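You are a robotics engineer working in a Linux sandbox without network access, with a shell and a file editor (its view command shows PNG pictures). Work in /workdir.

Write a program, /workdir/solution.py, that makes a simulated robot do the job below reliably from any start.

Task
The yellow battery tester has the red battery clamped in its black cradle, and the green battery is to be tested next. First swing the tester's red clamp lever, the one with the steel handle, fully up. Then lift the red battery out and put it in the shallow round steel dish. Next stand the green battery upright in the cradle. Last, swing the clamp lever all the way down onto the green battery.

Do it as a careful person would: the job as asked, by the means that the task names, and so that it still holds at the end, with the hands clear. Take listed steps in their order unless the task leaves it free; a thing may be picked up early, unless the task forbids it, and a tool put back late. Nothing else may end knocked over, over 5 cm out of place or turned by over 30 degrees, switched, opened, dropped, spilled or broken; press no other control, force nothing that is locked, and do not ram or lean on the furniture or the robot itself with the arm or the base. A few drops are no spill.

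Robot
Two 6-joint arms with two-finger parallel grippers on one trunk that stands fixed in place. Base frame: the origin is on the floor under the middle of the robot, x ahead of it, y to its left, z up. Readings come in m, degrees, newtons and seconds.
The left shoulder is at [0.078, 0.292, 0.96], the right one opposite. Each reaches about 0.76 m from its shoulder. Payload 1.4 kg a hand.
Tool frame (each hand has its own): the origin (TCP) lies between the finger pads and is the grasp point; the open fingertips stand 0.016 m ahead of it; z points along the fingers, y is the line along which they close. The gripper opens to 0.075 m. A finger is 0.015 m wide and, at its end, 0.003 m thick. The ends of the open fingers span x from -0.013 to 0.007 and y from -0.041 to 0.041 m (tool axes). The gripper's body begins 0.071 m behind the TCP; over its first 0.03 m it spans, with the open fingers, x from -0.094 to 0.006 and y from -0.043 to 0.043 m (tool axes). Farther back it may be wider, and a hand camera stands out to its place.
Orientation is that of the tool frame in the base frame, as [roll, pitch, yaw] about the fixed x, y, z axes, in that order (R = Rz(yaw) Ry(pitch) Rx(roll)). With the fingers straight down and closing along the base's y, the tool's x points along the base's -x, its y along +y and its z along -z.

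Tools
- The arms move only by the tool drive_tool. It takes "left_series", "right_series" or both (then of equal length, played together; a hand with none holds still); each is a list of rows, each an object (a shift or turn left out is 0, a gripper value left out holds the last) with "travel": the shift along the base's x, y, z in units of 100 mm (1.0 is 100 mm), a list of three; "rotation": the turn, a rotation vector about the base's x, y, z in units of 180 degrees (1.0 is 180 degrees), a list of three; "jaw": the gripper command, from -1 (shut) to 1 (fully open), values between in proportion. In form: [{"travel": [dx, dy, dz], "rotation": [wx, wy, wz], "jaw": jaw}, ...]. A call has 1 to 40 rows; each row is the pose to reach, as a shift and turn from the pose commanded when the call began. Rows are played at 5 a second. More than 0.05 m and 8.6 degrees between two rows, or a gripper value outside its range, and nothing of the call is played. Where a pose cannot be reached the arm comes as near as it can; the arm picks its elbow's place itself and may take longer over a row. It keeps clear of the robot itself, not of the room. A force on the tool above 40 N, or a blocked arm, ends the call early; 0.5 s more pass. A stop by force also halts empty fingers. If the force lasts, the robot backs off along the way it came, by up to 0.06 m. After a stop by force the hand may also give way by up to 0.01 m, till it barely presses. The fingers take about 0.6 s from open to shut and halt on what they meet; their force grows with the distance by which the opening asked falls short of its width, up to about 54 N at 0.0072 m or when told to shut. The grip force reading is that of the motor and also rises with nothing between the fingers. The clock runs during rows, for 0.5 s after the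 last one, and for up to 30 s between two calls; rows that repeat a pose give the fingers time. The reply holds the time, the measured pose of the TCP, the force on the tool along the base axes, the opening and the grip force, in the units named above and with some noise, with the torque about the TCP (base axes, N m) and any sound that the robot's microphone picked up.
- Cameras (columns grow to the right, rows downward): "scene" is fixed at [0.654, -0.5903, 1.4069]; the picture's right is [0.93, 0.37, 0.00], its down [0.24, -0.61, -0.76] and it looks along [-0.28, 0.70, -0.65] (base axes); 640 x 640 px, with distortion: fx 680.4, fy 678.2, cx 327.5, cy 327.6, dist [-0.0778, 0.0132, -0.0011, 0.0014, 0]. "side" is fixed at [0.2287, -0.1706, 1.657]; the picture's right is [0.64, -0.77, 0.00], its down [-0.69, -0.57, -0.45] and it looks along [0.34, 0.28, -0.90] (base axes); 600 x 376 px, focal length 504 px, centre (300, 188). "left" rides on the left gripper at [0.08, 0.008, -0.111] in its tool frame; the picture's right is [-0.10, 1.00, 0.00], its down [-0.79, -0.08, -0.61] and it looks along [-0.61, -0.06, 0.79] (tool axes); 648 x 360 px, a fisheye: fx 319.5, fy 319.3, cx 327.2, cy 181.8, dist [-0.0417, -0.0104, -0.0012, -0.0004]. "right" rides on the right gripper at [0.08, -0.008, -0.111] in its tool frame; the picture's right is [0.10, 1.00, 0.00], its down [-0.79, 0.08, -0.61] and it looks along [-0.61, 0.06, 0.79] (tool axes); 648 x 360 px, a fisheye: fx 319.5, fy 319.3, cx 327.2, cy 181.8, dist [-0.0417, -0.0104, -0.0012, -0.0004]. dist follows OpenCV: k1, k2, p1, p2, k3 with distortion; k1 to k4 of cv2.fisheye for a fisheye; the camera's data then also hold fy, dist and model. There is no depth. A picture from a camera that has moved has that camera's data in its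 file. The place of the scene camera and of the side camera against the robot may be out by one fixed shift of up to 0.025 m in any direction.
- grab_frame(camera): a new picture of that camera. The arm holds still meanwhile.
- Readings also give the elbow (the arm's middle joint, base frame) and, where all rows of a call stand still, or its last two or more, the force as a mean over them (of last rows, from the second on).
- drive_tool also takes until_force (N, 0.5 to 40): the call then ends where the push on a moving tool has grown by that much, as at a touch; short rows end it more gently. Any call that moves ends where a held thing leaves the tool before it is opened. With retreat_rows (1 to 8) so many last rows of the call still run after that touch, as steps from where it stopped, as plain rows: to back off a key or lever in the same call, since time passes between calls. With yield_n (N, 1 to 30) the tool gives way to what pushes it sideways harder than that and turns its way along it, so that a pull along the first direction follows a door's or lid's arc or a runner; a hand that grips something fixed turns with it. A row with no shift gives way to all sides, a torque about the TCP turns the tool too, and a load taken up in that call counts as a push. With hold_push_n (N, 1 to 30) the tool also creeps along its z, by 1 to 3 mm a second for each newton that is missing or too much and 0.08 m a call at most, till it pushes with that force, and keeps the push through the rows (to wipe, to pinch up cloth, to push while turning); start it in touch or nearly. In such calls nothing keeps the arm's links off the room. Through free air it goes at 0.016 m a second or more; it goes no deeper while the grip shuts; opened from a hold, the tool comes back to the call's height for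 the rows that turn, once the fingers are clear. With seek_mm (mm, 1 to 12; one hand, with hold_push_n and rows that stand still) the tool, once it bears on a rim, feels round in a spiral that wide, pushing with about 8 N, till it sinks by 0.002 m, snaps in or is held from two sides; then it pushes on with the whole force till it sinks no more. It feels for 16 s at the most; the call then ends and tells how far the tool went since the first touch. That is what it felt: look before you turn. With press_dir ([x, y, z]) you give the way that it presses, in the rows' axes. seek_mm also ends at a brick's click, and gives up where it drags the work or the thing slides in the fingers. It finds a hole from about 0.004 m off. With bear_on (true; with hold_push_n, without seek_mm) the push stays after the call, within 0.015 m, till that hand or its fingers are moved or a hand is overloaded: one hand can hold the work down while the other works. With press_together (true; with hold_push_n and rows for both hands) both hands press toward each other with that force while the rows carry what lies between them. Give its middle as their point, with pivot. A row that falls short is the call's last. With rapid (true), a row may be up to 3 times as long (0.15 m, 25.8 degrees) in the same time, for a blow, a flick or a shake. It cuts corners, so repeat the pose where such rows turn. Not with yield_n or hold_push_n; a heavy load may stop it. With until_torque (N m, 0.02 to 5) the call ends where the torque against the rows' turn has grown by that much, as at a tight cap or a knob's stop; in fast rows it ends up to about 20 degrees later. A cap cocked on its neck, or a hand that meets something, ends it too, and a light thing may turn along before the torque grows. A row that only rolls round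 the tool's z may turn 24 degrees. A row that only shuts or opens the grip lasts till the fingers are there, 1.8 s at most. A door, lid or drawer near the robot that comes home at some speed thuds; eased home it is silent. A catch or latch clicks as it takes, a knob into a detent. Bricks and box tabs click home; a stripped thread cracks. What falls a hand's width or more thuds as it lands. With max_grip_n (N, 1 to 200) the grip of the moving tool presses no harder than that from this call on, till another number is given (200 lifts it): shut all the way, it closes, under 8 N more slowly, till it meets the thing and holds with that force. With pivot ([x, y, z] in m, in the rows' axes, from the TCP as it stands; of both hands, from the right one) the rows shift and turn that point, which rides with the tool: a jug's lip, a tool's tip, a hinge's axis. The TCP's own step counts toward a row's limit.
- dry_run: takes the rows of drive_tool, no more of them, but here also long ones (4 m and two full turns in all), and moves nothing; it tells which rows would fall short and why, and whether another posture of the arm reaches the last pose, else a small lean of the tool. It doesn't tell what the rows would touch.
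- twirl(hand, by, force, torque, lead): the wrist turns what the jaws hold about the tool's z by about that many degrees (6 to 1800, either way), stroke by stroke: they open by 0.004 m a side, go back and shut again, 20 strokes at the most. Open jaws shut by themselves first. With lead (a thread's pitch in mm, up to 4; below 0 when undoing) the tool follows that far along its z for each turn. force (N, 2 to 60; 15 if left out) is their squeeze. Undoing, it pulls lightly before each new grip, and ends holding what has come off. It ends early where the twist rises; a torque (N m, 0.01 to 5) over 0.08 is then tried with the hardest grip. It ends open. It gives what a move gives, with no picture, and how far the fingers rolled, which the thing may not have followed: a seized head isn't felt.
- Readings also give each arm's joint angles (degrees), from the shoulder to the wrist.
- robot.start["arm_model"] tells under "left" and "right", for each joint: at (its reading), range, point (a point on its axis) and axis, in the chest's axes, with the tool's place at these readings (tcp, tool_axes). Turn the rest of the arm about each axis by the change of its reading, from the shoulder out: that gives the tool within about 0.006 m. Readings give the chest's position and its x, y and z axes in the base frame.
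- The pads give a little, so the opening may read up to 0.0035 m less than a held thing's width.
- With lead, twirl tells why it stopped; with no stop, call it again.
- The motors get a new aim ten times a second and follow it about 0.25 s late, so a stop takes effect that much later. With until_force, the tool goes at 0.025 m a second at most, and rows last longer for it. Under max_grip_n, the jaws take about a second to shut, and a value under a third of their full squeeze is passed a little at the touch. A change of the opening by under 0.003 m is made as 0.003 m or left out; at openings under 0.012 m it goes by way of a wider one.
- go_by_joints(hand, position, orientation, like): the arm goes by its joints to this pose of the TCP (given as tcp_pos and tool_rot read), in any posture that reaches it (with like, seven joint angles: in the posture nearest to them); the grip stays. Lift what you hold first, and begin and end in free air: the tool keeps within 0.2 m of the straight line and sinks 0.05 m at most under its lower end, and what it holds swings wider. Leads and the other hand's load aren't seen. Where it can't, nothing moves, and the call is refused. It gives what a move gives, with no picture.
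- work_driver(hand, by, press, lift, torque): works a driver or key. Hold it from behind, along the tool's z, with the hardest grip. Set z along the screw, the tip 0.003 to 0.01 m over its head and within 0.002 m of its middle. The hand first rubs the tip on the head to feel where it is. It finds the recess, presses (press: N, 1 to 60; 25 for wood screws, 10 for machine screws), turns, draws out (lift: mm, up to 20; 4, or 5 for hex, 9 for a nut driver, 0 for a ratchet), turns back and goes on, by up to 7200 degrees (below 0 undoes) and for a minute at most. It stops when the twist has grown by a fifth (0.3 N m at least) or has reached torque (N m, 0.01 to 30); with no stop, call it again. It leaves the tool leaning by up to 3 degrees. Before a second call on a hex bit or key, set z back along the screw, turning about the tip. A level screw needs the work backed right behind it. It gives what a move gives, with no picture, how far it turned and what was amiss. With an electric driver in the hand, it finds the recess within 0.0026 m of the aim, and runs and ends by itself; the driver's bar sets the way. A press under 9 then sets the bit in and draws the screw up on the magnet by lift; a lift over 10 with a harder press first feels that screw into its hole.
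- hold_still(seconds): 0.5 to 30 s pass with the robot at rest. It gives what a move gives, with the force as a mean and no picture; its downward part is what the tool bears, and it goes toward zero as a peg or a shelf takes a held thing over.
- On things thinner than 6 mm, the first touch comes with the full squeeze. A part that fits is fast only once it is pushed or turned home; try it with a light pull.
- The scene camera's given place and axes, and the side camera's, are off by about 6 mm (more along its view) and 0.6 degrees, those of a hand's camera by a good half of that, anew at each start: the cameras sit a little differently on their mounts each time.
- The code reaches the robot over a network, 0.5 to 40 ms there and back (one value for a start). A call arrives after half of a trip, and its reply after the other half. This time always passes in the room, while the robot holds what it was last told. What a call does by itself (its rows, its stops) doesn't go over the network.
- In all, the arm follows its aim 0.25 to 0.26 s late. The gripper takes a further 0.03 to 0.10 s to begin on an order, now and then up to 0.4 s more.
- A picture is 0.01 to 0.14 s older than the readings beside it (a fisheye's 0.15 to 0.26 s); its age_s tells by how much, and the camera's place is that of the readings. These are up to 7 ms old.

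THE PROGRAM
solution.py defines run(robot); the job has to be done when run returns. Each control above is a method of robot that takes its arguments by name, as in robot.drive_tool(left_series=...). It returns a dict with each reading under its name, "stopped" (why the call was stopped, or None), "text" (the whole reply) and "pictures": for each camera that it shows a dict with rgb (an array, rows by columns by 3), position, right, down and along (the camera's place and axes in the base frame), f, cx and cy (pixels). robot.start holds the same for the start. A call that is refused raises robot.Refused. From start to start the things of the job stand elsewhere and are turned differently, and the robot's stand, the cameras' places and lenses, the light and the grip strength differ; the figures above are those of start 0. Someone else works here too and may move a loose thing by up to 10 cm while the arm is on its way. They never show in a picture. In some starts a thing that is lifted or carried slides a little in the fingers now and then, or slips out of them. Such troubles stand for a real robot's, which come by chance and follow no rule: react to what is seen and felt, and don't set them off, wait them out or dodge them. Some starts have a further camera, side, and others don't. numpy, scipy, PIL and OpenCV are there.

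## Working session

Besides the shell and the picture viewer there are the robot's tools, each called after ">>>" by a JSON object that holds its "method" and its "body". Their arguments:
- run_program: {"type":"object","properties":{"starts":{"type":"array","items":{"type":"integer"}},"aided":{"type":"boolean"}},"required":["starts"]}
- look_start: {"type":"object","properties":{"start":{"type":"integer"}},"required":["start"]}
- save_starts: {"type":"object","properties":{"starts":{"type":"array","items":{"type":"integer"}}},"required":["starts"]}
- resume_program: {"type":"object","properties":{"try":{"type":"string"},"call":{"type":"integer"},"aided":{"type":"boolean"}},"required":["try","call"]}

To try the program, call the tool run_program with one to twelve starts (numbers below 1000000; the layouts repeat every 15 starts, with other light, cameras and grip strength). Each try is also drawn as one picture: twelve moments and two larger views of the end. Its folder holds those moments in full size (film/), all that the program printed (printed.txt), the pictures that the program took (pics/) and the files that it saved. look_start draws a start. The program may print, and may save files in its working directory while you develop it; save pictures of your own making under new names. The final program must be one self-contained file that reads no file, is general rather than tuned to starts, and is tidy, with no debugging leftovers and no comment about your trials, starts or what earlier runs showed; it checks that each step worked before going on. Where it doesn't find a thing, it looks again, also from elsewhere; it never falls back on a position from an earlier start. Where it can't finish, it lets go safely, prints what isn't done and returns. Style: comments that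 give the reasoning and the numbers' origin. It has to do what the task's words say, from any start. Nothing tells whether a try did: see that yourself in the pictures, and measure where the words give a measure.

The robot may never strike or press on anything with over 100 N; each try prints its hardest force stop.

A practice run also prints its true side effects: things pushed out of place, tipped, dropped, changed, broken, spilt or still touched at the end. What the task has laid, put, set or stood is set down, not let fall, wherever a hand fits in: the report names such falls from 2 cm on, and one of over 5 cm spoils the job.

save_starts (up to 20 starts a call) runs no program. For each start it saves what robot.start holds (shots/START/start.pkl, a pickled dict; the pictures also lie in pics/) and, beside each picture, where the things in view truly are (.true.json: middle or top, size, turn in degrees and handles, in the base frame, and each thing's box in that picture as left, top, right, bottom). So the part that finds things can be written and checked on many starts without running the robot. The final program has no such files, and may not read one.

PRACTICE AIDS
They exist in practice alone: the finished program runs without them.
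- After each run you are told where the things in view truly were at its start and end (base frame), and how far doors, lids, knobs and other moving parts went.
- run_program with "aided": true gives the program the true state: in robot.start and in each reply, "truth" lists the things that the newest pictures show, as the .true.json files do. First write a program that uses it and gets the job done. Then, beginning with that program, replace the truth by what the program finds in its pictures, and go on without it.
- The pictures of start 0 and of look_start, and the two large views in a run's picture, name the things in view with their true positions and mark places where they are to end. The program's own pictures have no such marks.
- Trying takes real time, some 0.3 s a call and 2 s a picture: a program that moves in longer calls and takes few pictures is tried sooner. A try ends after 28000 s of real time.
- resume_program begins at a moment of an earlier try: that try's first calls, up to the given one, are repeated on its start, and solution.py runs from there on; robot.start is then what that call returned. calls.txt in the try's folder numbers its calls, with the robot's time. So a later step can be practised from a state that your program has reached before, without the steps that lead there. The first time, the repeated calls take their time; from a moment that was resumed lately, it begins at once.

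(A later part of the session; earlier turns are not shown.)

>>> {"method": "run_program", "body": {"starts": [266,267,268,269,270,271,272,273,274,275,276,277]}}

```text
start 266: the program ran to its end; ended at 562 s after 215 calls; force stops 0; side effects: none; picture: runs/041_start266/film.png
truly, at the start (base frame, m): battery tester contact arm middle [0.509, 0.061, 0.884], turned to 1.2 degrees (shut 0.0, open 100.0); torch battery middle [0.499, 0.061, 0.837], turned -90.0 degrees; steel parts dish middle [0.41, -0.16, 0.793], turned -90.0 degrees; torch battery middle [0.5, 0.18, 0.81], turned -90.0 degrees; battery tester cradle top [0.499, 0.061, 0.807], turned -90.0 degrees; battery tester test button middle [0.487, -0.023, 0.811], slid to -0.0 (shut 0.0, open 0.005); battery tester middle [0.52, 0.017, 0.826], turned -90.0 degrees; new spark plug middle [0.61, 0.225, 0.829], turned -90.0 degrees; combination spanner middle [0.51, 0.382, 0.783], turned -90.0 degrees; dry ball bearing middle [0.55, -0.22, 0.787], turned -90.0 degrees; old spark plug middle [0.61, 0.315, 0.829], turned -90.0 degrees; cylinder head middle [0.61, 0.27, 0.799], turned -90.0 degrees
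truly, at the end (base frame, m): battery tester contact arm middle [0.509, 0.066, 0.884], turned to 1.2 degrees (shut 0.0, open 100.0); torch battery middle [0.411, -0.161, 0.814], turned -132.0 degrees; steel parts dish middle [0.41, -0.16, 0.793], turned -90.0 degrees; torch battery middle [0.502, 0.066, 0.837], turned -101.0 degrees; battery tester cradle top [0.5, 0.066, 0.807], turned -90.0 degrees; combination spanner middle [0.51, 0.382, 0.783], turned -90.0 degrees; old spark plug middle [0.61, 0.315, 0.829], turned -90.0 degrees; socket middle [0.63, 0.46, 0.797], turned -90.0 degrees; cylinder head middle [0.61, 0.27, 0.799], turned -90.0 degrees; new spark plug middle [0.61, 0.225, 0.829], turned -90.0 degrees
truly, parts that move: battery tester contact arm turns from 0 (shut) to 100 (open) degrees: 1.2 at the start, 1.1 to 100 on the way, 1.2 at the end; battery tester test button slides from 0 (shut) to 5 (open) mm: -0 at the start, -0 to -0 on the way, -0 at the end; bearing packer lever turns from 0 (shut) to 14 (open) degrees: -0 at the start, -0 to -0 on the way, -0 at the end; bearing packer lid turns from 0 (shut) to 100 (open) degrees: -0 at the start, -0 to -0 on the way, -0 at the end
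Step: swing the lever up
Trouble: the fingers shut to 49 mm, which isn't the lever's width
Step: swing the lever up
Step: swing the lever up
Step: put the red battery in the dish
Step: stand the green battery in the cradle
Step: swing the lever down
Done: the red battery is in the dish, and the green one is clamped in the cradle.

start 267: the program ran to its end; ended at 424 s after 177 calls; force stops 0; side effects: none; picture: runs/041_start267/film.png
truly, at the start (base frame, m): battery tester contact arm middle [0.509, 0.095, 0.884], turned to 1.2 degrees (shut 0.0, open 100.0); torch battery middle [0.499, 0.095, 0.837], turned -90.0 degrees; steel parts dish middle [0.409, -0.262, 0.793], turned 24.0 degrees; torch battery middle [0.471, 0.244, 0.81], turned 63.0 degrees; battery tester cradle top [0.5, 0.095, 0.807], turned -90.0 degrees; battery tester test button middle [0.487, 0.011, 0.811], slid to -0.0 (shut 0.0, open 0.005); battery tester middle [0.521, 0.051, 0.826], turned -90.0 degrees; dry ball bearing middle [0.55, -0.186, 0.787], turned -90.0 degrees; new spark plug middle [0.61, 0.259, 0.829], turned -90.0 degrees; combination spanner middle [0.51, 0.416, 0.783], turned -90.0 degrees; old spark plug middle [0.61, 0.349, 0.829], turned -90.0 degrees; cylinder head middle [0.61, 0.304, 0.799], turned -90.0 degrees
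truly, at the end (base frame, m): battery tester contact arm middle [0.515, 0.097, 0.884], turned to 1.2 degrees (shut 0.0, open 100.0); torch battery middle [0.418, -0.26, 0.814], turned -142.0 degrees; steel parts dish middle [0.409, -0.262, 0.793], turned 24.0 degrees; torch battery middle [0.508, 0.098, 0.837], turned 62.0 degrees; battery tester cradle top [0.506, 0.097, 0.807], turned -91.0 degrees; combination spanner middle [0.51, 0.416, 0.783], turned -90.0 degrees; sanding block middle [0.54, -0.58, 0.797], turned -90.0 degrees; old spark plug middle [0.61, 0.349, 0.829], turned -90.0 degrees; bearing packer lever middle [0.648, -0.391, 0.876], turned to -0.0 degrees (shut 0.0, open 14.0); new spark plug middle [0.61, 0.259, 0.829], turned -90.0 degrees; cylinder head middle [0.61, 0.304, 0.799], turned -90.0 degrees; socket middle [0.63, 0.46, 0.797], turned -90.0 degrees; dry ball bearing middle [0.55, -0.186, 0.787], turned -90.0 degrees
truly, parts that move: battery tester contact arm turns from 0 (shut) to 100 (open) degrees: 1.2 at the start, 0.9 to 100 on the way, 1.2 at the end; battery tester test button slides from 0 (shut) to 5 (open) mm: -0 at the start, -0 to -0 on the way, -0 at the end; bearing packer lever turns from 0 (shut) to 14 (open) degrees: -0 at the start, -0 to -0 on the way, -0 at the end; bearing packer lid turns from 0 (shut) to 100 (open) degrees: -0 at the start, -0 to -0 on the way, -0 at the end
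Step: swing the lever up
Step: swing the lever up
Step: put the red battery in the dish
Step: stand the green battery in the cradle
Step: swing the lever down
Done: the red battery is in the dish, and the green one is clamped in the cradle.

start 268: the program ran to its end; ended at 516 s after 210 calls; force stops 0; side effects: none; picture: runs/041_start268/film.png
truly, at the start (base frame, m): battery tester contact arm middle [0.609, 0.111, 0.884], turned to 1.2 degrees (shut 0.0, open 100.0); torch battery middle [0.599, 0.111, 0.837], turned -90.0 degrees; steel parts dish middle [0.51, -0.11, 0.793], turned -90.0 degrees; torch battery middle [0.6, 0.23, 0.81], turned -90.0 degrees; battery tester cradle top [0.599, 0.111, 0.807], turned -90.0 degrees; battery tester test button middle [0.587, 0.027, 0.811], slid to -0.0 (shut 0.0, open 0.005); battery tester middle [0.62, 0.067, 0.826], turned -90.0 degrees
truly, at the end (base frame, m): battery tester contact arm middle [0.612, 0.114, 0.884], turned to 1.2 degrees (shut 0.0, open 100.0); torch battery middle [0.514, -0.122, 0.814], turned -140.0 degrees; steel parts dish middle [0.51, -0.11, 0.793], turned -90.0 degrees; torch battery middle [0.605, 0.113, 0.837], turned -87.0 degrees; battery tester cradle top [0.603, 0.114, 0.807], turned -90.0 degrees; combination spanner middle [0.61, 0.432, 0.783], turned -90.0 degrees
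truly, parts that move: battery tester contact arm turns from 0 (shut) to 100 (open) degrees: 1.2 at the start, 1.1 to 100 on the way, 1.2 at the end; battery tester test button slides from 0 (shut) to 5 (open) mm: -0 at the start, -0 to -0 on the way, -0 at the end; bearing packer lid turns from 0 (shut) to 100 (open) degrees: -0 at the start, -0 to -0 on the way, -0 at the end; bearing packer lever turns from 0 (shut) to 14 (open) degrees: -0 at the start, -0 to -0 on the way, -0 at the end
Step: swing the lever up
Step: swing the lever up
Step: put the red battery in the dish
Step: stand the green battery in the cradle
Step: swing the lever down
Done: the red battery is in the dish, and the green one is clamped in the cradle.

start 269: the program ran to its end; ended at 564 s after 220 calls; force stops 0; side effects: none; picture: runs/041_start269/film.png
truly, at the start (base frame, m): battery tester contact arm middle [0.609, 0.061, 0.884], turned to 1.2 degrees (shut 0.0, open 100.0); torch battery middle [0.599, 0.061, 0.837], turned -90.0 degrees; steel parts dish middle [0.51, -0.16, 0.793], turned -90.0 degrees; torch battery middle [0.6, 0.18, 0.81], turned -90.0 degrees; battery tester cradle top [0.599, 0.061, 0.807], turned -90.0 degrees; battery tester test button middle [0.587, -0.023, 0.811], slid to -0.0 (shut 0.0, open 0.005); battery tester middle [0.62, 0.017, 0.826], turned -90.0 degrees
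truly, at the end (base frame, m): battery tester contact arm middle [0.618, 0.063, 0.884], turned to 1.2 degrees (shut 0.0, open 100.0); torch battery middle [0.514, -0.159, 0.814], turned -140.0 degrees; steel parts dish middle [0.51, -0.16, 0.793], turned -90.0 degrees; torch battery middle [0.61, 0.062, 0.837], turned -101.0 degrees; battery tester cradle top [0.609, 0.064, 0.807], turned -91.0 degrees; combination spanner middle [0.61, 0.382, 0.783], turned -90.0 degrees
truly, parts that move: battery tester contact arm turns from 0 (shut) to 100 (open) degrees: 1.2 at the start, 1.1 to 100 on the way, 1.2 at the end; battery tester test button slides from 0 (shut) to 5 (open) mm: -0 at the start, -0 to -0 on the way, -0 at the end; bearing packer lid turns from 0 (shut) to 100 (open) degrees: -0 at the start, -0 to -0 on the way, -0 at the end; bearing packer lever turns from 0 (shut) to 14 (open) degrees: -0 at the start, -0 to -0 on the way, -0 at the end
Step: swing the lever up
Step: swing the lever up
Step: put the red battery in the dish
Step: stand the green battery in the cradle
Step: swing the lever down
Done: the red battery is in the dish, and the green one is clamped in the cradle.

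start 270: the program ran to its end; ended at 635 s after 273 calls; force stops 0; side effects: none; picture: runs/041_start270/film.png
truly, at the start (base frame, m): battery tester contact arm middle [0.609, 0.074, 0.884], turned to 1.2 degrees (shut 0.0, open 100.0); torch battery middle [0.6, 0.074, 0.837], turned -90.0 degrees; steel parts dish middle [0.511, -0.183, 0.793], turned -167.0 degrees; torch battery middle [0.601, 0.168, 0.81], turned -99.0 degrees; battery tester cradle top [0.6, 0.074, 0.807], turned -90.0 degrees; battery tester test button middle [0.587, -0.01, 0.811], slid to -0.0 (shut 0.0, open 0.005); battery tester middle [0.621, 0.03, 0.826], turned -90.0 degrees
truly, at the end (base frame, m): battery tester contact arm middle [0.612, 0.08, 0.884], turned to 1.2 degrees (shut 0.0, open 100.0); torch battery middle [0.523, -0.181, 0.814], turned -96.0 degrees; steel parts dish middle [0.511, -0.183, 0.793], turned -167.0 degrees; torch battery middle [0.606, 0.08, 0.837], turned -95.0 degrees; battery tester cradle top [0.603, 0.081, 0.807], turned -94.0 degrees; combination spanner middle [0.61, 0.395, 0.783], turned -90.0 degrees
truly, parts that move: battery tester contact arm turns from 0 (shut) to 100 (open) degrees: 1.2 at the start, 0.6 to 100 on the way, 1.2 at the end; battery tester test button slides from 0 (shut) to 5 (open) mm: -0 at the start, -0 to -0 on the way, -0 at the end; bearing packer lid turns from 0 (shut) to 100 (open) degrees: -0 at the start, -0 to -0 on the way, -0 at the end; bearing packer lever turns from 0 (shut) to 14 (open) degrees: -0 at the start, -0 to -0 on the way, -0 at the end
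Step: swing the lever up
Step: swing the lever up
Step: put the red battery in the dish
Step: stand the green battery in the cradle
Step: swing the lever down
Step: swing the lever down
Done: the red battery is in the dish, and the green one is clamped in the cradle.

start 271: the program ran to its end; ended at 425 s after 179 calls; force stops 0; side effects: none; picture: runs/041_start271/film.png
truly, at the start (base frame, m): battery tester contact arm middle [0.509, 0.143, 0.884], turned to 1.2 degrees (shut 0.0, open 100.0); torch battery middle [0.499, 0.143, 0.837], turned -90.0 degrees; steel parts dish middle [0.368, -0.18, 0.793], turned 6.0 degrees; torch battery middle [0.356, 0.291, 0.81], turned 57.0 degrees; battery tester cradle top [0.5, 0.143, 0.807], turned -90.0 degrees; dry ball bearing middle [0.55, -0.138, 0.787], turned -90.0 degrees; bearing packer lever middle [0.648, -0.343, 0.876], turned to -0.0 degrees (shut 0.0, open 14.0); bearing packer lid middle [0.646, -0.243, 0.827], turned to -0.0 degrees (shut 0.0, open 100.0); sanding block middle [0.54, -0.53, 0.797], turned -90.0 degrees; bearing packer middle [0.67, -0.288, 0.809], turned -90.0 degrees; battery tester test button middle [0.487, 0.059, 0.811], slid to -0.0 (shut 0.0, open 0.005); battery tester middle [0.521, 0.099, 0.826], turned -90.0 degrees; polishing pad middle [0.65, -0.53, 0.794]; new spark plug middle [0.61, 0.307, 0.829], turned -90.0 degrees; combination spanner middle [0.51, 0.464, 0.783], turned -90.0 degrees; old spark plug middle [0.61, 0.397, 0.829], turned -90.0 degrees
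truly, at the end (base frame, m): battery tester contact arm middle [0.509, 0.147, 0.884], turned to 1.2 degrees (shut 0.0, open 100.0); torch battery middle [0.379, -0.182, 0.814], turned -153.0 degrees; steel parts dish middle [0.368, -0.18, 0.793], turned 6.0 degrees; torch battery middle [0.502, 0.146, 0.837], turned 58.0 degrees; battery tester cradle top [0.5, 0.147, 0.807], turned -90.0 degrees; combination spanner middle [0.51, 0.464, 0.783], turned -90.0 degrees; sanding block middle [0.54, -0.53, 0.797], turned -90.0 degrees; old spark plug middle [0.61, 0.397, 0.829], turned -90.0 degrees; bearing packer lever middle [0.648, -0.343, 0.876], turned to -0.0 degrees (shut 0.0, open 14.0); new spark plug middle [0.61, 0.307, 0.829], turned -90.0 degrees; cylinder head middle [0.61, 0.352, 0.799], turned -90.0 degrees; socket middle [0.63, 0.51, 0.797], turned -90.0 degrees
truly, parts that move: battery tester contact arm turns from 0 (shut) to 100 (open) degrees: 1.2 at the start, 0.9 to 100 on the way, 1.2 at the end; bearing packer lever turns from 0 (shut) to 14 (open) degrees: -0 at the start, -0 to -0 on the way, -0 at the end; bearing packer lid turns from 0 (shut) to 100 (open) degrees: -0 at the start, -0 to -0 on the way, -0 at the end; battery tester test button slides from 0 (shut) to 5 (open) mm: -0 at the start, -0 to -0 on the way, -0 at the end
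Step: swing the lever up
Step: swing the lever up
Step: put the red battery in the dish
Step: stand the green battery in the cradle
Step: swing the lever down
Done: the red battery is in the dish, and the green one is clamped in the cradle.

start 272: the program ran to its end; ended at 675 s after 283 calls; force stops 0; side effects: none; picture: runs/041_start272/film.png
truly, at the start (base frame, m): battery tester contact arm middle [0.559, -0.039, 0.884], turned to 1.2 degrees (shut 0.0, open 100.0); torch battery middle [0.549, -0.039, 0.837], turned -90.0 degrees; steel parts dish middle [0.46, -0.26, 0.793], turned -90.0 degrees; torch battery middle [0.55, 0.08, 0.81], turned -90.0 degrees; battery tester cradle top [0.549, -0.039, 0.807], turned -90.0 degrees; battery tester test button middle [0.537, -0.123, 0.811], slid to -0.0 (shut 0.0, open 0.005); battery tester middle [0.57, -0.083, 0.826], turned -90.0 degrees; combination spanner middle [0.56, 0.282, 0.783], turned -90.0 degrees
truly, at the end (base frame, m): battery tester contact arm middle [0.563, -0.029, 0.884], turned to 1.2 degrees (shut 0.0, open 100.0); torch battery middle [0.469, -0.264, 0.814], turned -84.0 degrees; steel parts dish middle [0.46, -0.26, 0.793], turned -90.0 degrees; torch battery middle [0.555, -0.027, 0.837], turned -144.0 degrees; battery tester cradle top [0.554, -0.029, 0.807], turned -88.0 degrees; combination spanner middle [0.56, 0.282, 0.783], turned -90.0 degrees; dry ball bearing middle [0.6, -0.32, 0.787], turned -90.0 degrees
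truly, parts that move: battery tester contact arm turns from 0 (shut) to 100 (open) degrees: 1.2 at the start, 0.6 to 100 on the way, 1.2 at the end; battery tester test button slides from 0 (shut) to 5 (open) mm: -0 at the start, -0 to -0 on the way, -0 at the end; bearing packer lid turns from 0 (shut) to 100 (open) degrees: -0 at the start, -0 to -0 on the way, -0 at the end; bearing packer lever turns from 0 (shut) to 14 (open) degrees: -0 at the start, -0 to -0 on the way, -0 at the end
Step: swing the lever up
Step: swing the lever up
Step: put the red battery in the dish
Step: stand the green battery in the cradle
Step: swing the lever down
Step: swing the lever down
Done: the red battery is in the dish, and the green one is clamped in the cradle.

start 273: the program ran to its end; ended at 511 s after 222 calls; force stops 0; side effects: none; picture: runs/041_start273/film.png
truly, at the start (base frame, m): battery tester contact arm middle [0.559, 0.011, 0.884], turned to 1.2 degrees (shut 0.0, open 100.0); torch battery middle [0.549, 0.011, 0.837], turned -90.0 degrees; steel parts dish middle [0.46, -0.21, 0.793], turned -90.0 degrees; torch battery middle [0.55, 0.13, 0.81], turned -90.0 degrees; battery tester cradle top [0.549, 0.011, 0.807], turned -90.0 degrees; battery tester test button middle [0.537, -0.073, 0.811], slid to -0.0 (shut 0.0, open 0.005); battery tester middle [0.57, -0.033, 0.826], turned -90.0 degrees; dry ball bearing middle [0.6, -0.27, 0.787], turned -90.0 degrees; combination spanner middle [0.56, 0.332, 0.783], turned -90.0 degrees
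truly, at the end (base frame, m): battery tester contact arm middle [0.55, 0.018, 0.884], turned to 1.2 degrees (shut 0.0, open 100.0); torch battery middle [0.462, -0.209, 0.814], turned -140.0 degrees; steel parts dish middle [0.46, -0.21, 0.793], turned -90.0 degrees; torch battery middle [0.543, 0.017, 0.837], turned -86.0 degrees; battery tester cradle top [0.541, 0.018, 0.807], turned -89.0 degrees; combination spanner middle [0.56, 0.332, 0.783], turned -90.0 degrees
truly, parts that move: battery tester contact arm turns from 0 (shut) to 100 (open) degrees: 1.2 at the start, 1.1 to 100 on the way, 1.2 at the end; battery tester test button slides from 0 (shut) to 5 (open) mm: -0 at the start, -0 to -0 on the way, -0 at the end; bearing packer lid turns from 0 (shut) to 100 (open) degrees: -0 at the start, -0 to -0 on the way, -0 at the end; bearing packer lever turns from 0 (shut) to 14 (open) degrees: -0 at the start, -0 to -0 on the way, -0 at the end
Step: swing the lever up
Step: swing the lever up
Step: put the red battery in the dish
Step: stand the green battery in the cradle
Step: swing the lever down
Done: the red battery is in the dish, and the green one is clamped in the cradle.

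start 274: the program ran to its end; ended at 445 s after 184 calls; force stops 0; side effects: none; picture: runs/041_start274/film.png
truly, at the start (base frame, m): battery tester contact arm middle [0.509, 0.154, 0.884], turned to 1.2 degrees (shut 0.0, open 100.0); torch battery middle [0.499, 0.154, 0.837], turned -90.0 degrees; steel parts dish middle [0.313, -0.014, 0.793], turned 157.0 degrees; torch battery middle [0.466, 0.301, 0.81], turned -177.0 degrees; battery tester cradle top [0.5, 0.154, 0.807], turned -90.0 degrees; bearing packer lever middle [0.648, -0.332, 0.876], turned to -0.0 degrees (shut 0.0, open 14.0); dry ball bearing middle [0.55, -0.127, 0.787], turned -90.0 degrees; bearing packer lid middle [0.646, -0.232, 0.827], turned to -0.0 degrees (shut 0.0, open 100.0); sanding block middle [0.54, -0.53, 0.797], turned -90.0 degrees; bearing packer middle [0.67, -0.277, 0.809], turned -90.0 degrees; polishing pad middle [0.65, -0.53, 0.794]; battery tester test button middle [0.487, 0.07, 0.811], slid to -0.0 (shut 0.0, open 0.005); combination spanner middle [0.51, 0.475, 0.783], turned -90.0 degrees; new spark plug middle [0.61, 0.318, 0.829], turned -90.0 degrees; battery tester middle [0.521, 0.11, 0.826], turned -90.0 degrees; old spark plug middle [0.61, 0.408, 0.829], turned -90.0 degrees
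truly, at the end (base frame, m): battery tester contact arm middle [0.508, 0.158, 0.884], turned to 1.2 degrees (shut 0.0, open 100.0); torch battery middle [0.318, -0.013, 0.814], turned -138.0 degrees; steel parts dish middle [0.313, -0.014, 0.793], turned 157.0 degrees; torch battery middle [0.501, 0.158, 0.837], turned 180.0 degrees; battery tester cradle top [0.499, 0.158, 0.807], turned -90.0 degrees; combination spanner middle [0.51, 0.475, 0.783], turned -90.0 degrees; sanding block middle [0.54, -0.53, 0.797], turned -90.0 degrees; old spark plug middle [0.61, 0.408, 0.829], turned -90.0 degrees; new spark plug middle [0.61, 0.318, 0.829], turned -90.0 degrees; cylinder head middle [0.61, 0.363, 0.799], turned -90.0 degrees; bearing packer lever middle [0.648, -0.332, 0.876], turned to -0.0 degrees (shut 0.0, open 14.0); socket middle [0.63, 0.51, 0.797], turned -90.0 degrees
truly, parts that move: battery tester contact arm turns from 0 (shut) to 100 (open) degrees: 1.2 at the start, 0.9 to 100 on the way, 1.2 at the end; bearing packer lever turns from 0 (shut) to 14 (open) degrees: -0 at the start, -0 to -0 on the way, -0 at the end; bearing packer lid turns from 0 (shut) to 100 (open) degrees: -0 at the start, -0 to -0 on the way, -0 at the end; battery tester test button slides from 0 (shut) to 5 (open) mm: -0 at the start, -0 to -0 on the way, -0 at the end
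Step: swing the lever up
Step: swing the lever up
Step: put the red battery in the dish
Step: stand the green battery in the cradle
Step: swing the lever down
Done: the red battery is in the dish, and the green one is clamped in the cradle.

start 275: the program ran to its end; ended at 442 s after 176 calls; force stops 0; side effects: none; picture: runs/041_start275/film.png
truly, at the start (base frame, m): battery tester contact arm middle [0.559, 0.102, 0.884], turned to 1.1 degrees (shut 0.0, open 100.0); torch battery middle [0.549, 0.102, 0.837], turned -90.0 degrees; steel parts dish middle [0.375, -0.169, 0.793], turned 133.0 degrees; torch battery middle [0.472, 0.188, 0.81], turned 32.0 degrees; battery tester cradle top [0.55, 0.102, 0.807], turned -90.0 degrees; dry ball bearing middle [0.6, -0.179, 0.787], turned -90.0 degrees; bearing packer lid middle [0.696, -0.284, 0.827], turned to -0.0 degrees (shut 0.0, open 100.0); bearing packer lever middle [0.698, -0.384, 0.876], turned to -0.0 degrees (shut 0.0, open 14.0); bearing packer middle [0.72, -0.329, 0.809], turned -90.0 degrees; sanding block middle [0.59, -0.58, 0.797], turned -90.0 degrees; battery tester test button middle [0.537, 0.018, 0.811], slid to -0.0 (shut 0.0, open 0.005); battery tester middle [0.57, 0.058, 0.826], turned -90.0 degrees; polishing pad middle [0.7, -0.58, 0.794]; new spark plug middle [0.66, 0.266, 0.829], turned -90.0 degrees; combination spanner middle [0.56, 0.423, 0.783], turned -90.0 degrees
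truly, at the end (base frame, m): battery tester contact arm middle [0.561, 0.106, 0.884], turned to 1.2 degrees (shut 0.0, open 100.0); torch battery middle [0.377, -0.165, 0.814], turned -155.0 degrees; steel parts dish middle [0.375, -0.169, 0.793], turned 133.0 degrees; torch battery middle [0.553, 0.104, 0.837], turned 41.0 degrees; battery tester cradle top [0.551, 0.106, 0.807], turned -90.0 degrees; combination spanner middle [0.56, 0.423, 0.783], turned -90.0 degrees; sanding block middle [0.59, -0.58, 0.797], turned -90.0 degrees
truly, parts that move: battery tester contact arm turns from 0 (shut) to 100 (open) degrees: 1.1 at the start, 1 to 100 on the way, 1.2 at the end; bearing packer lid turns from 0 (shut) to 100 (open) degrees: -0 at the start, -0 to -0 on the way, -0 at the end; bearing packer lever turns from 0 (shut) to 14 (open) degrees: -0 at the start, -0 to -0 on the way, -0 at the end; battery tester test button slides from 0 (shut) to 5 (open) mm: -0 at the start, -0 to -0 on the way, -0 at the end
Step: swing the lever up
Step: swing the lever up
Step: put the red battery in the dish
Step: stand the green battery in the cradle
Step: swing the lever down
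Done: the red battery is in the dish, and the green one is clamped in the cradle.

start 276: the program ran to its end; ended at 416 s after 167 calls; force stops 0; side effects: none; picture: runs/041_start276/film.png
truly, at the start (base frame, m): battery tester contact arm middle [0.459, 0.118, 0.884], turned to 1.1 degrees (shut 0.0, open 100.0); torch battery middle [0.449, 0.118, 0.837], turned -90.0 degrees; steel parts dish middle [0.287, -0.153, 0.793], turned 179.0 degrees; torch battery middle [0.376, 0.11, 0.81], turned 9.0 degrees; battery tester cradle top [0.45, 0.118, 0.807], turned -90.0 degrees; battery tester test button middle [0.437, 0.034, 0.811], slid to -0.0 (shut 0.0, open 0.005); battery tester middle [0.471, 0.074, 0.826], turned -90.0 degrees; dry ball bearing middle [0.5, -0.163, 0.787], turned -90.0 degrees; new spark plug middle [0.56, 0.282, 0.829], turned -90.0 degrees; cylinder head middle [0.56, 0.327, 0.799], turned -90.0 degrees; old spark plug middle [0.56, 0.372, 0.829], turned -90.0 degrees; combination spanner middle [0.46, 0.439, 0.783], turned -90.0 degrees; bearing packer lid middle [0.596, -0.268, 0.827], turned to -0.0 degrees (shut 0.0, open 100.0)
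truly, at the end (base frame, m): battery tester contact arm middle [0.465, 0.118, 0.884], turned to 1.2 degrees (shut 0.0, open 100.0); torch battery middle [0.295, -0.154, 0.814], turned -149.0 degrees; steel parts dish middle [0.287, -0.153, 0.793], turned 179.0 degrees; torch battery middle [0.459, 0.118, 0.837], turned 31.0 degrees; battery tester cradle top [0.456, 0.118, 0.807], turned -91.0 degrees; combination spanner middle [0.46, 0.439, 0.783], turned -90.0 degrees; sanding block middle [0.49, -0.58, 0.797], turned -90.0 degrees; old spark plug middle [0.56, 0.372, 0.829], turned -90.0 degrees; bearing packer lever middle [0.598, -0.368, 0.876], turned to -0.0 degrees (shut 0.0, open 14.0); new spark plug middle [0.56, 0.282, 0.829], turned -90.0 degrees; cylinder head middle [0.56, 0.327, 0.799], turned -90.0 degrees; socket middle [0.58, 0.46, 0.797], turned -90.0 degrees; bearing packer lid middle [0.596, -0.268, 0.827], turned to -0.0 degrees (shut 0.0, open 100.0); dry ball bearing middle [0.5, -0.163, 0.787], turned -90.0 degrees
truly, parts that move: battery tester contact arm turns from 0 (shut) to 100 (open) degrees: 1.1 at the start, 0.9 to 100 on the way, 1.2 at the end; battery tester test button slides from 0 (shut) to 5 (open) mm: -0 at the start, -0 to -0 on the way, -0 at the end; bearing packer lid turns from 0 (shut) to 100 (open) degrees: -0 at the start, -0 to -0 on the way, -0 at the end; bearing packer lever turns from 0 (shut) to 14 (open) degrees: -0 at the start, -0 to -0 on the way, -0 at the end
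Step: swing the lever up
Step: swing the lever up
Step: put the red battery in the dish
Step: stand the green battery in the cradle
Step: swing the lever down
Done: the red battery is in the dish, and the green one is clamped in the cradle.

start 277: the program ran to its end; ended at 461 s after 194 calls; force stops 0; side effects: none; picture: runs/041_start277/film.png
truly, at the start (base frame, m): battery tester contact arm middle [0.509, 0.038, 0.884], turned to 1.2 degrees (shut 0.0, open 100.0); torch battery middle [0.5, 0.038, 0.837], turned -90.0 degrees; steel parts dish middle [0.366, -0.067, 0.793], turned -122.0 degrees; torch battery middle [0.46, 0.234, 0.81], turned 9.0 degrees; battery tester cradle top [0.5, 0.038, 0.807], turned -90.0 degrees; battery tester test button middle [0.487, -0.046, 0.811], slid to -0.0 (shut 0.0, open 0.005); battery tester middle [0.521, -0.006, 0.826], turned -90.0 degrees; combination spanner middle [0.51, 0.359, 0.783], turned -90.0 degrees; new spark plug middle [0.61, 0.202, 0.829], turned -90.0 degrees; old spark plug middle [0.61, 0.292, 0.829], turned -90.0 degrees; cylinder head middle [0.61, 0.247, 0.799], turned -90.0 degrees; dry ball bearing middle [0.55, -0.243, 0.787], turned -90.0 degrees
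truly, at the end (base frame, m): battery tester contact arm middle [0.514, 0.037, 0.884], turned to 1.2 degrees (shut 0.0, open 100.0); torch battery middle [0.371, -0.073, 0.814], turned -139.0 degrees; steel parts dish middle [0.366, -0.067, 0.793], turned -122.0 degrees; torch battery middle [0.508, 0.036, 0.837], turned 2.0 degrees; battery tester cradle top [0.505, 0.037, 0.807], turned -91.0 degrees; combination spanner middle [0.51, 0.359, 0.783], turned -90.0 degrees; old spark plug middle [0.61, 0.292, 0.829], turned -90.0 degrees; socket middle [0.63, 0.41, 0.797], turned -90.0 degrees
truly, parts that move: battery tester contact arm turns from 0 (shut) to 100 (open) degrees: 1.2 at the start, 1 to 100 on the way, 1.2 at the end; battery tester test button slides from 0 (shut) to 5 (open) mm: -0 at the start, -0 to -0 on the way, -0 at the end; bearing packer lid turns from 0 (shut) to 100 (open) degrees: -0 at the start, -0 to -0 on the way, -0 at the end; bearing packer lever turns from 0 (shut) to 14 (open) degrees: -0 at the start, -0 to -0 on the way, -0 at the end
Step: swing the lever up
Step: swing the lever up
Step: put the red battery in the dish
Step: stand the green battery in the cradle
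Step: swing the lever down
Done: the red battery is in the dish, and the green one is clamped in the cradle.
```

```bash
cd /workdir; cmp solution.py runs/041_start277/solution.py && echo same; grep -c Trouble runs/039_*/printed.txt runs/040_*/printed.txt runs/041_*/printed.txt | grep -v ":0"; python3 - <<'E'
from PIL import Image,ImageDraw
W=Image.new('RGB',(1600,1200))
for i,s in enumerate(range(266,278)):
    im=Image.open(f'runs/041_start{s}/film.png').convert('RGB').crop((120,600,520,1000))
    ImageDraw.Draw(im).text((5,5),str(s),fill=(255,255,0));W.paste(im,(400*(i%4),400*(i//4)))
W.save('v/ends041.png')
E
```

```text
same
runs/041_start266/printed.txt:1
```

View /workdir/v/ends041.png

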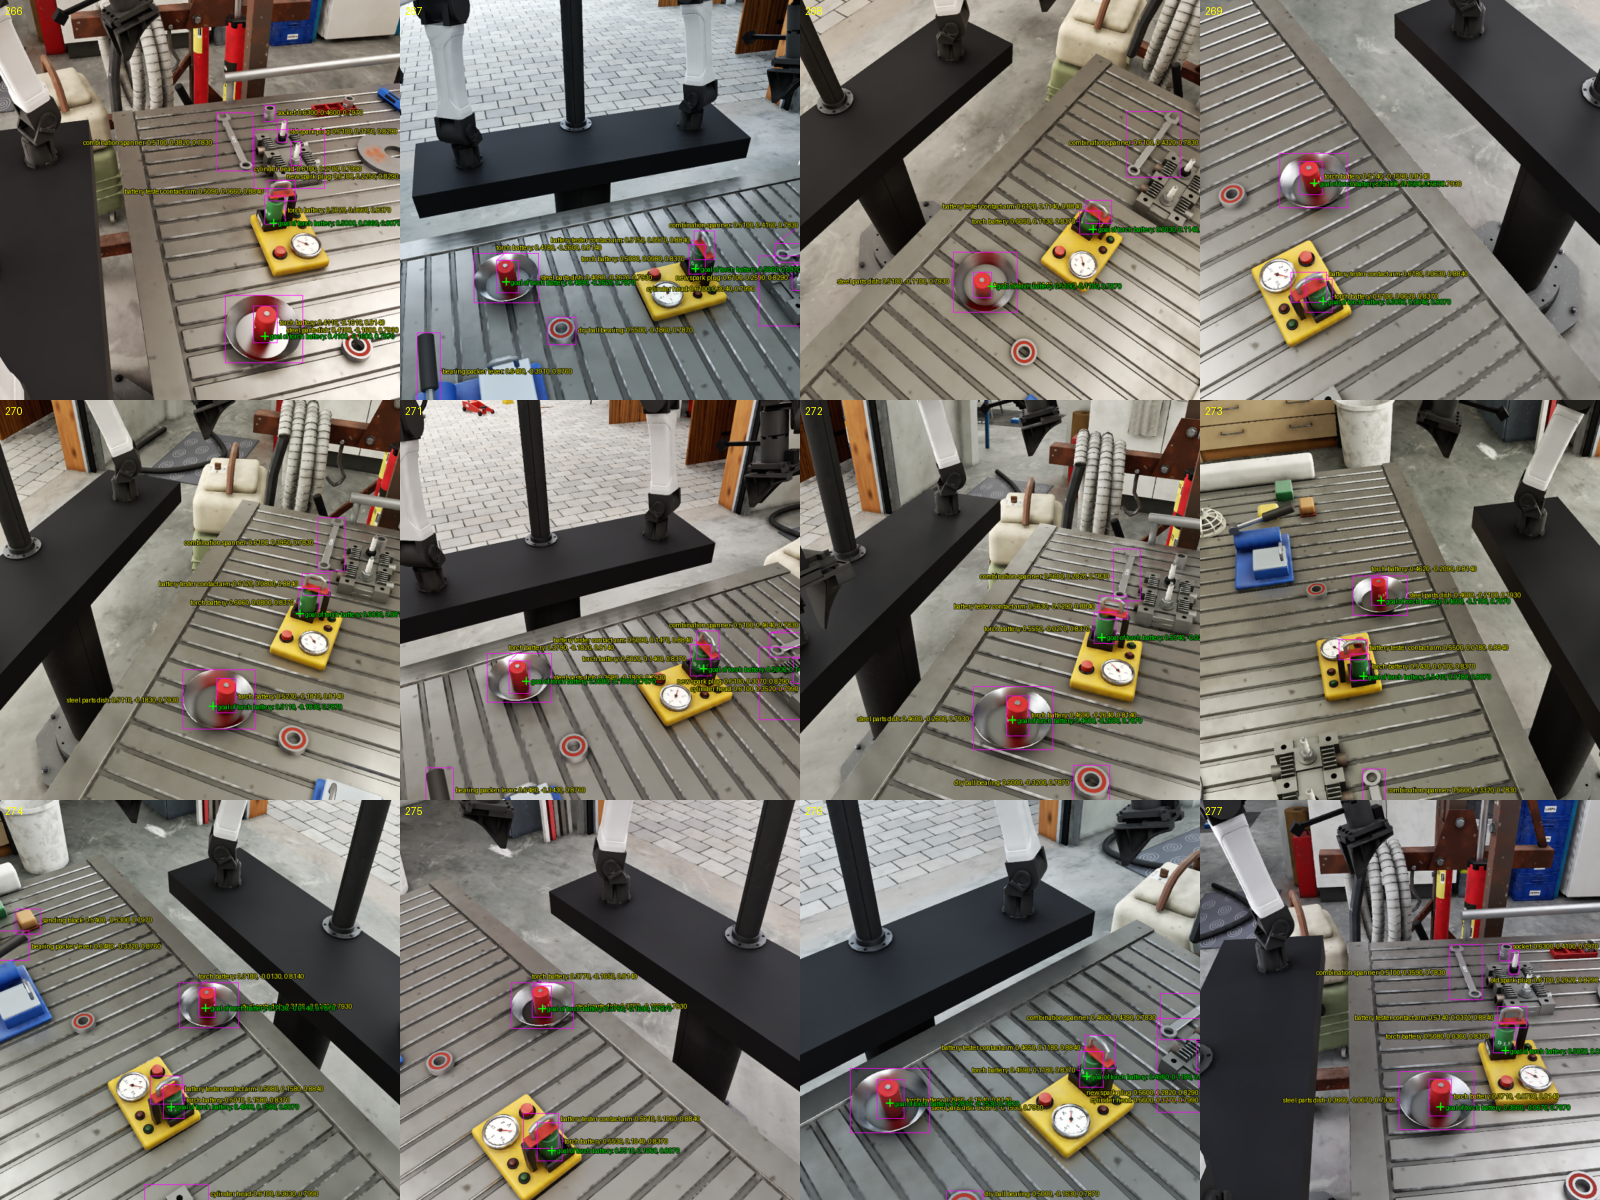

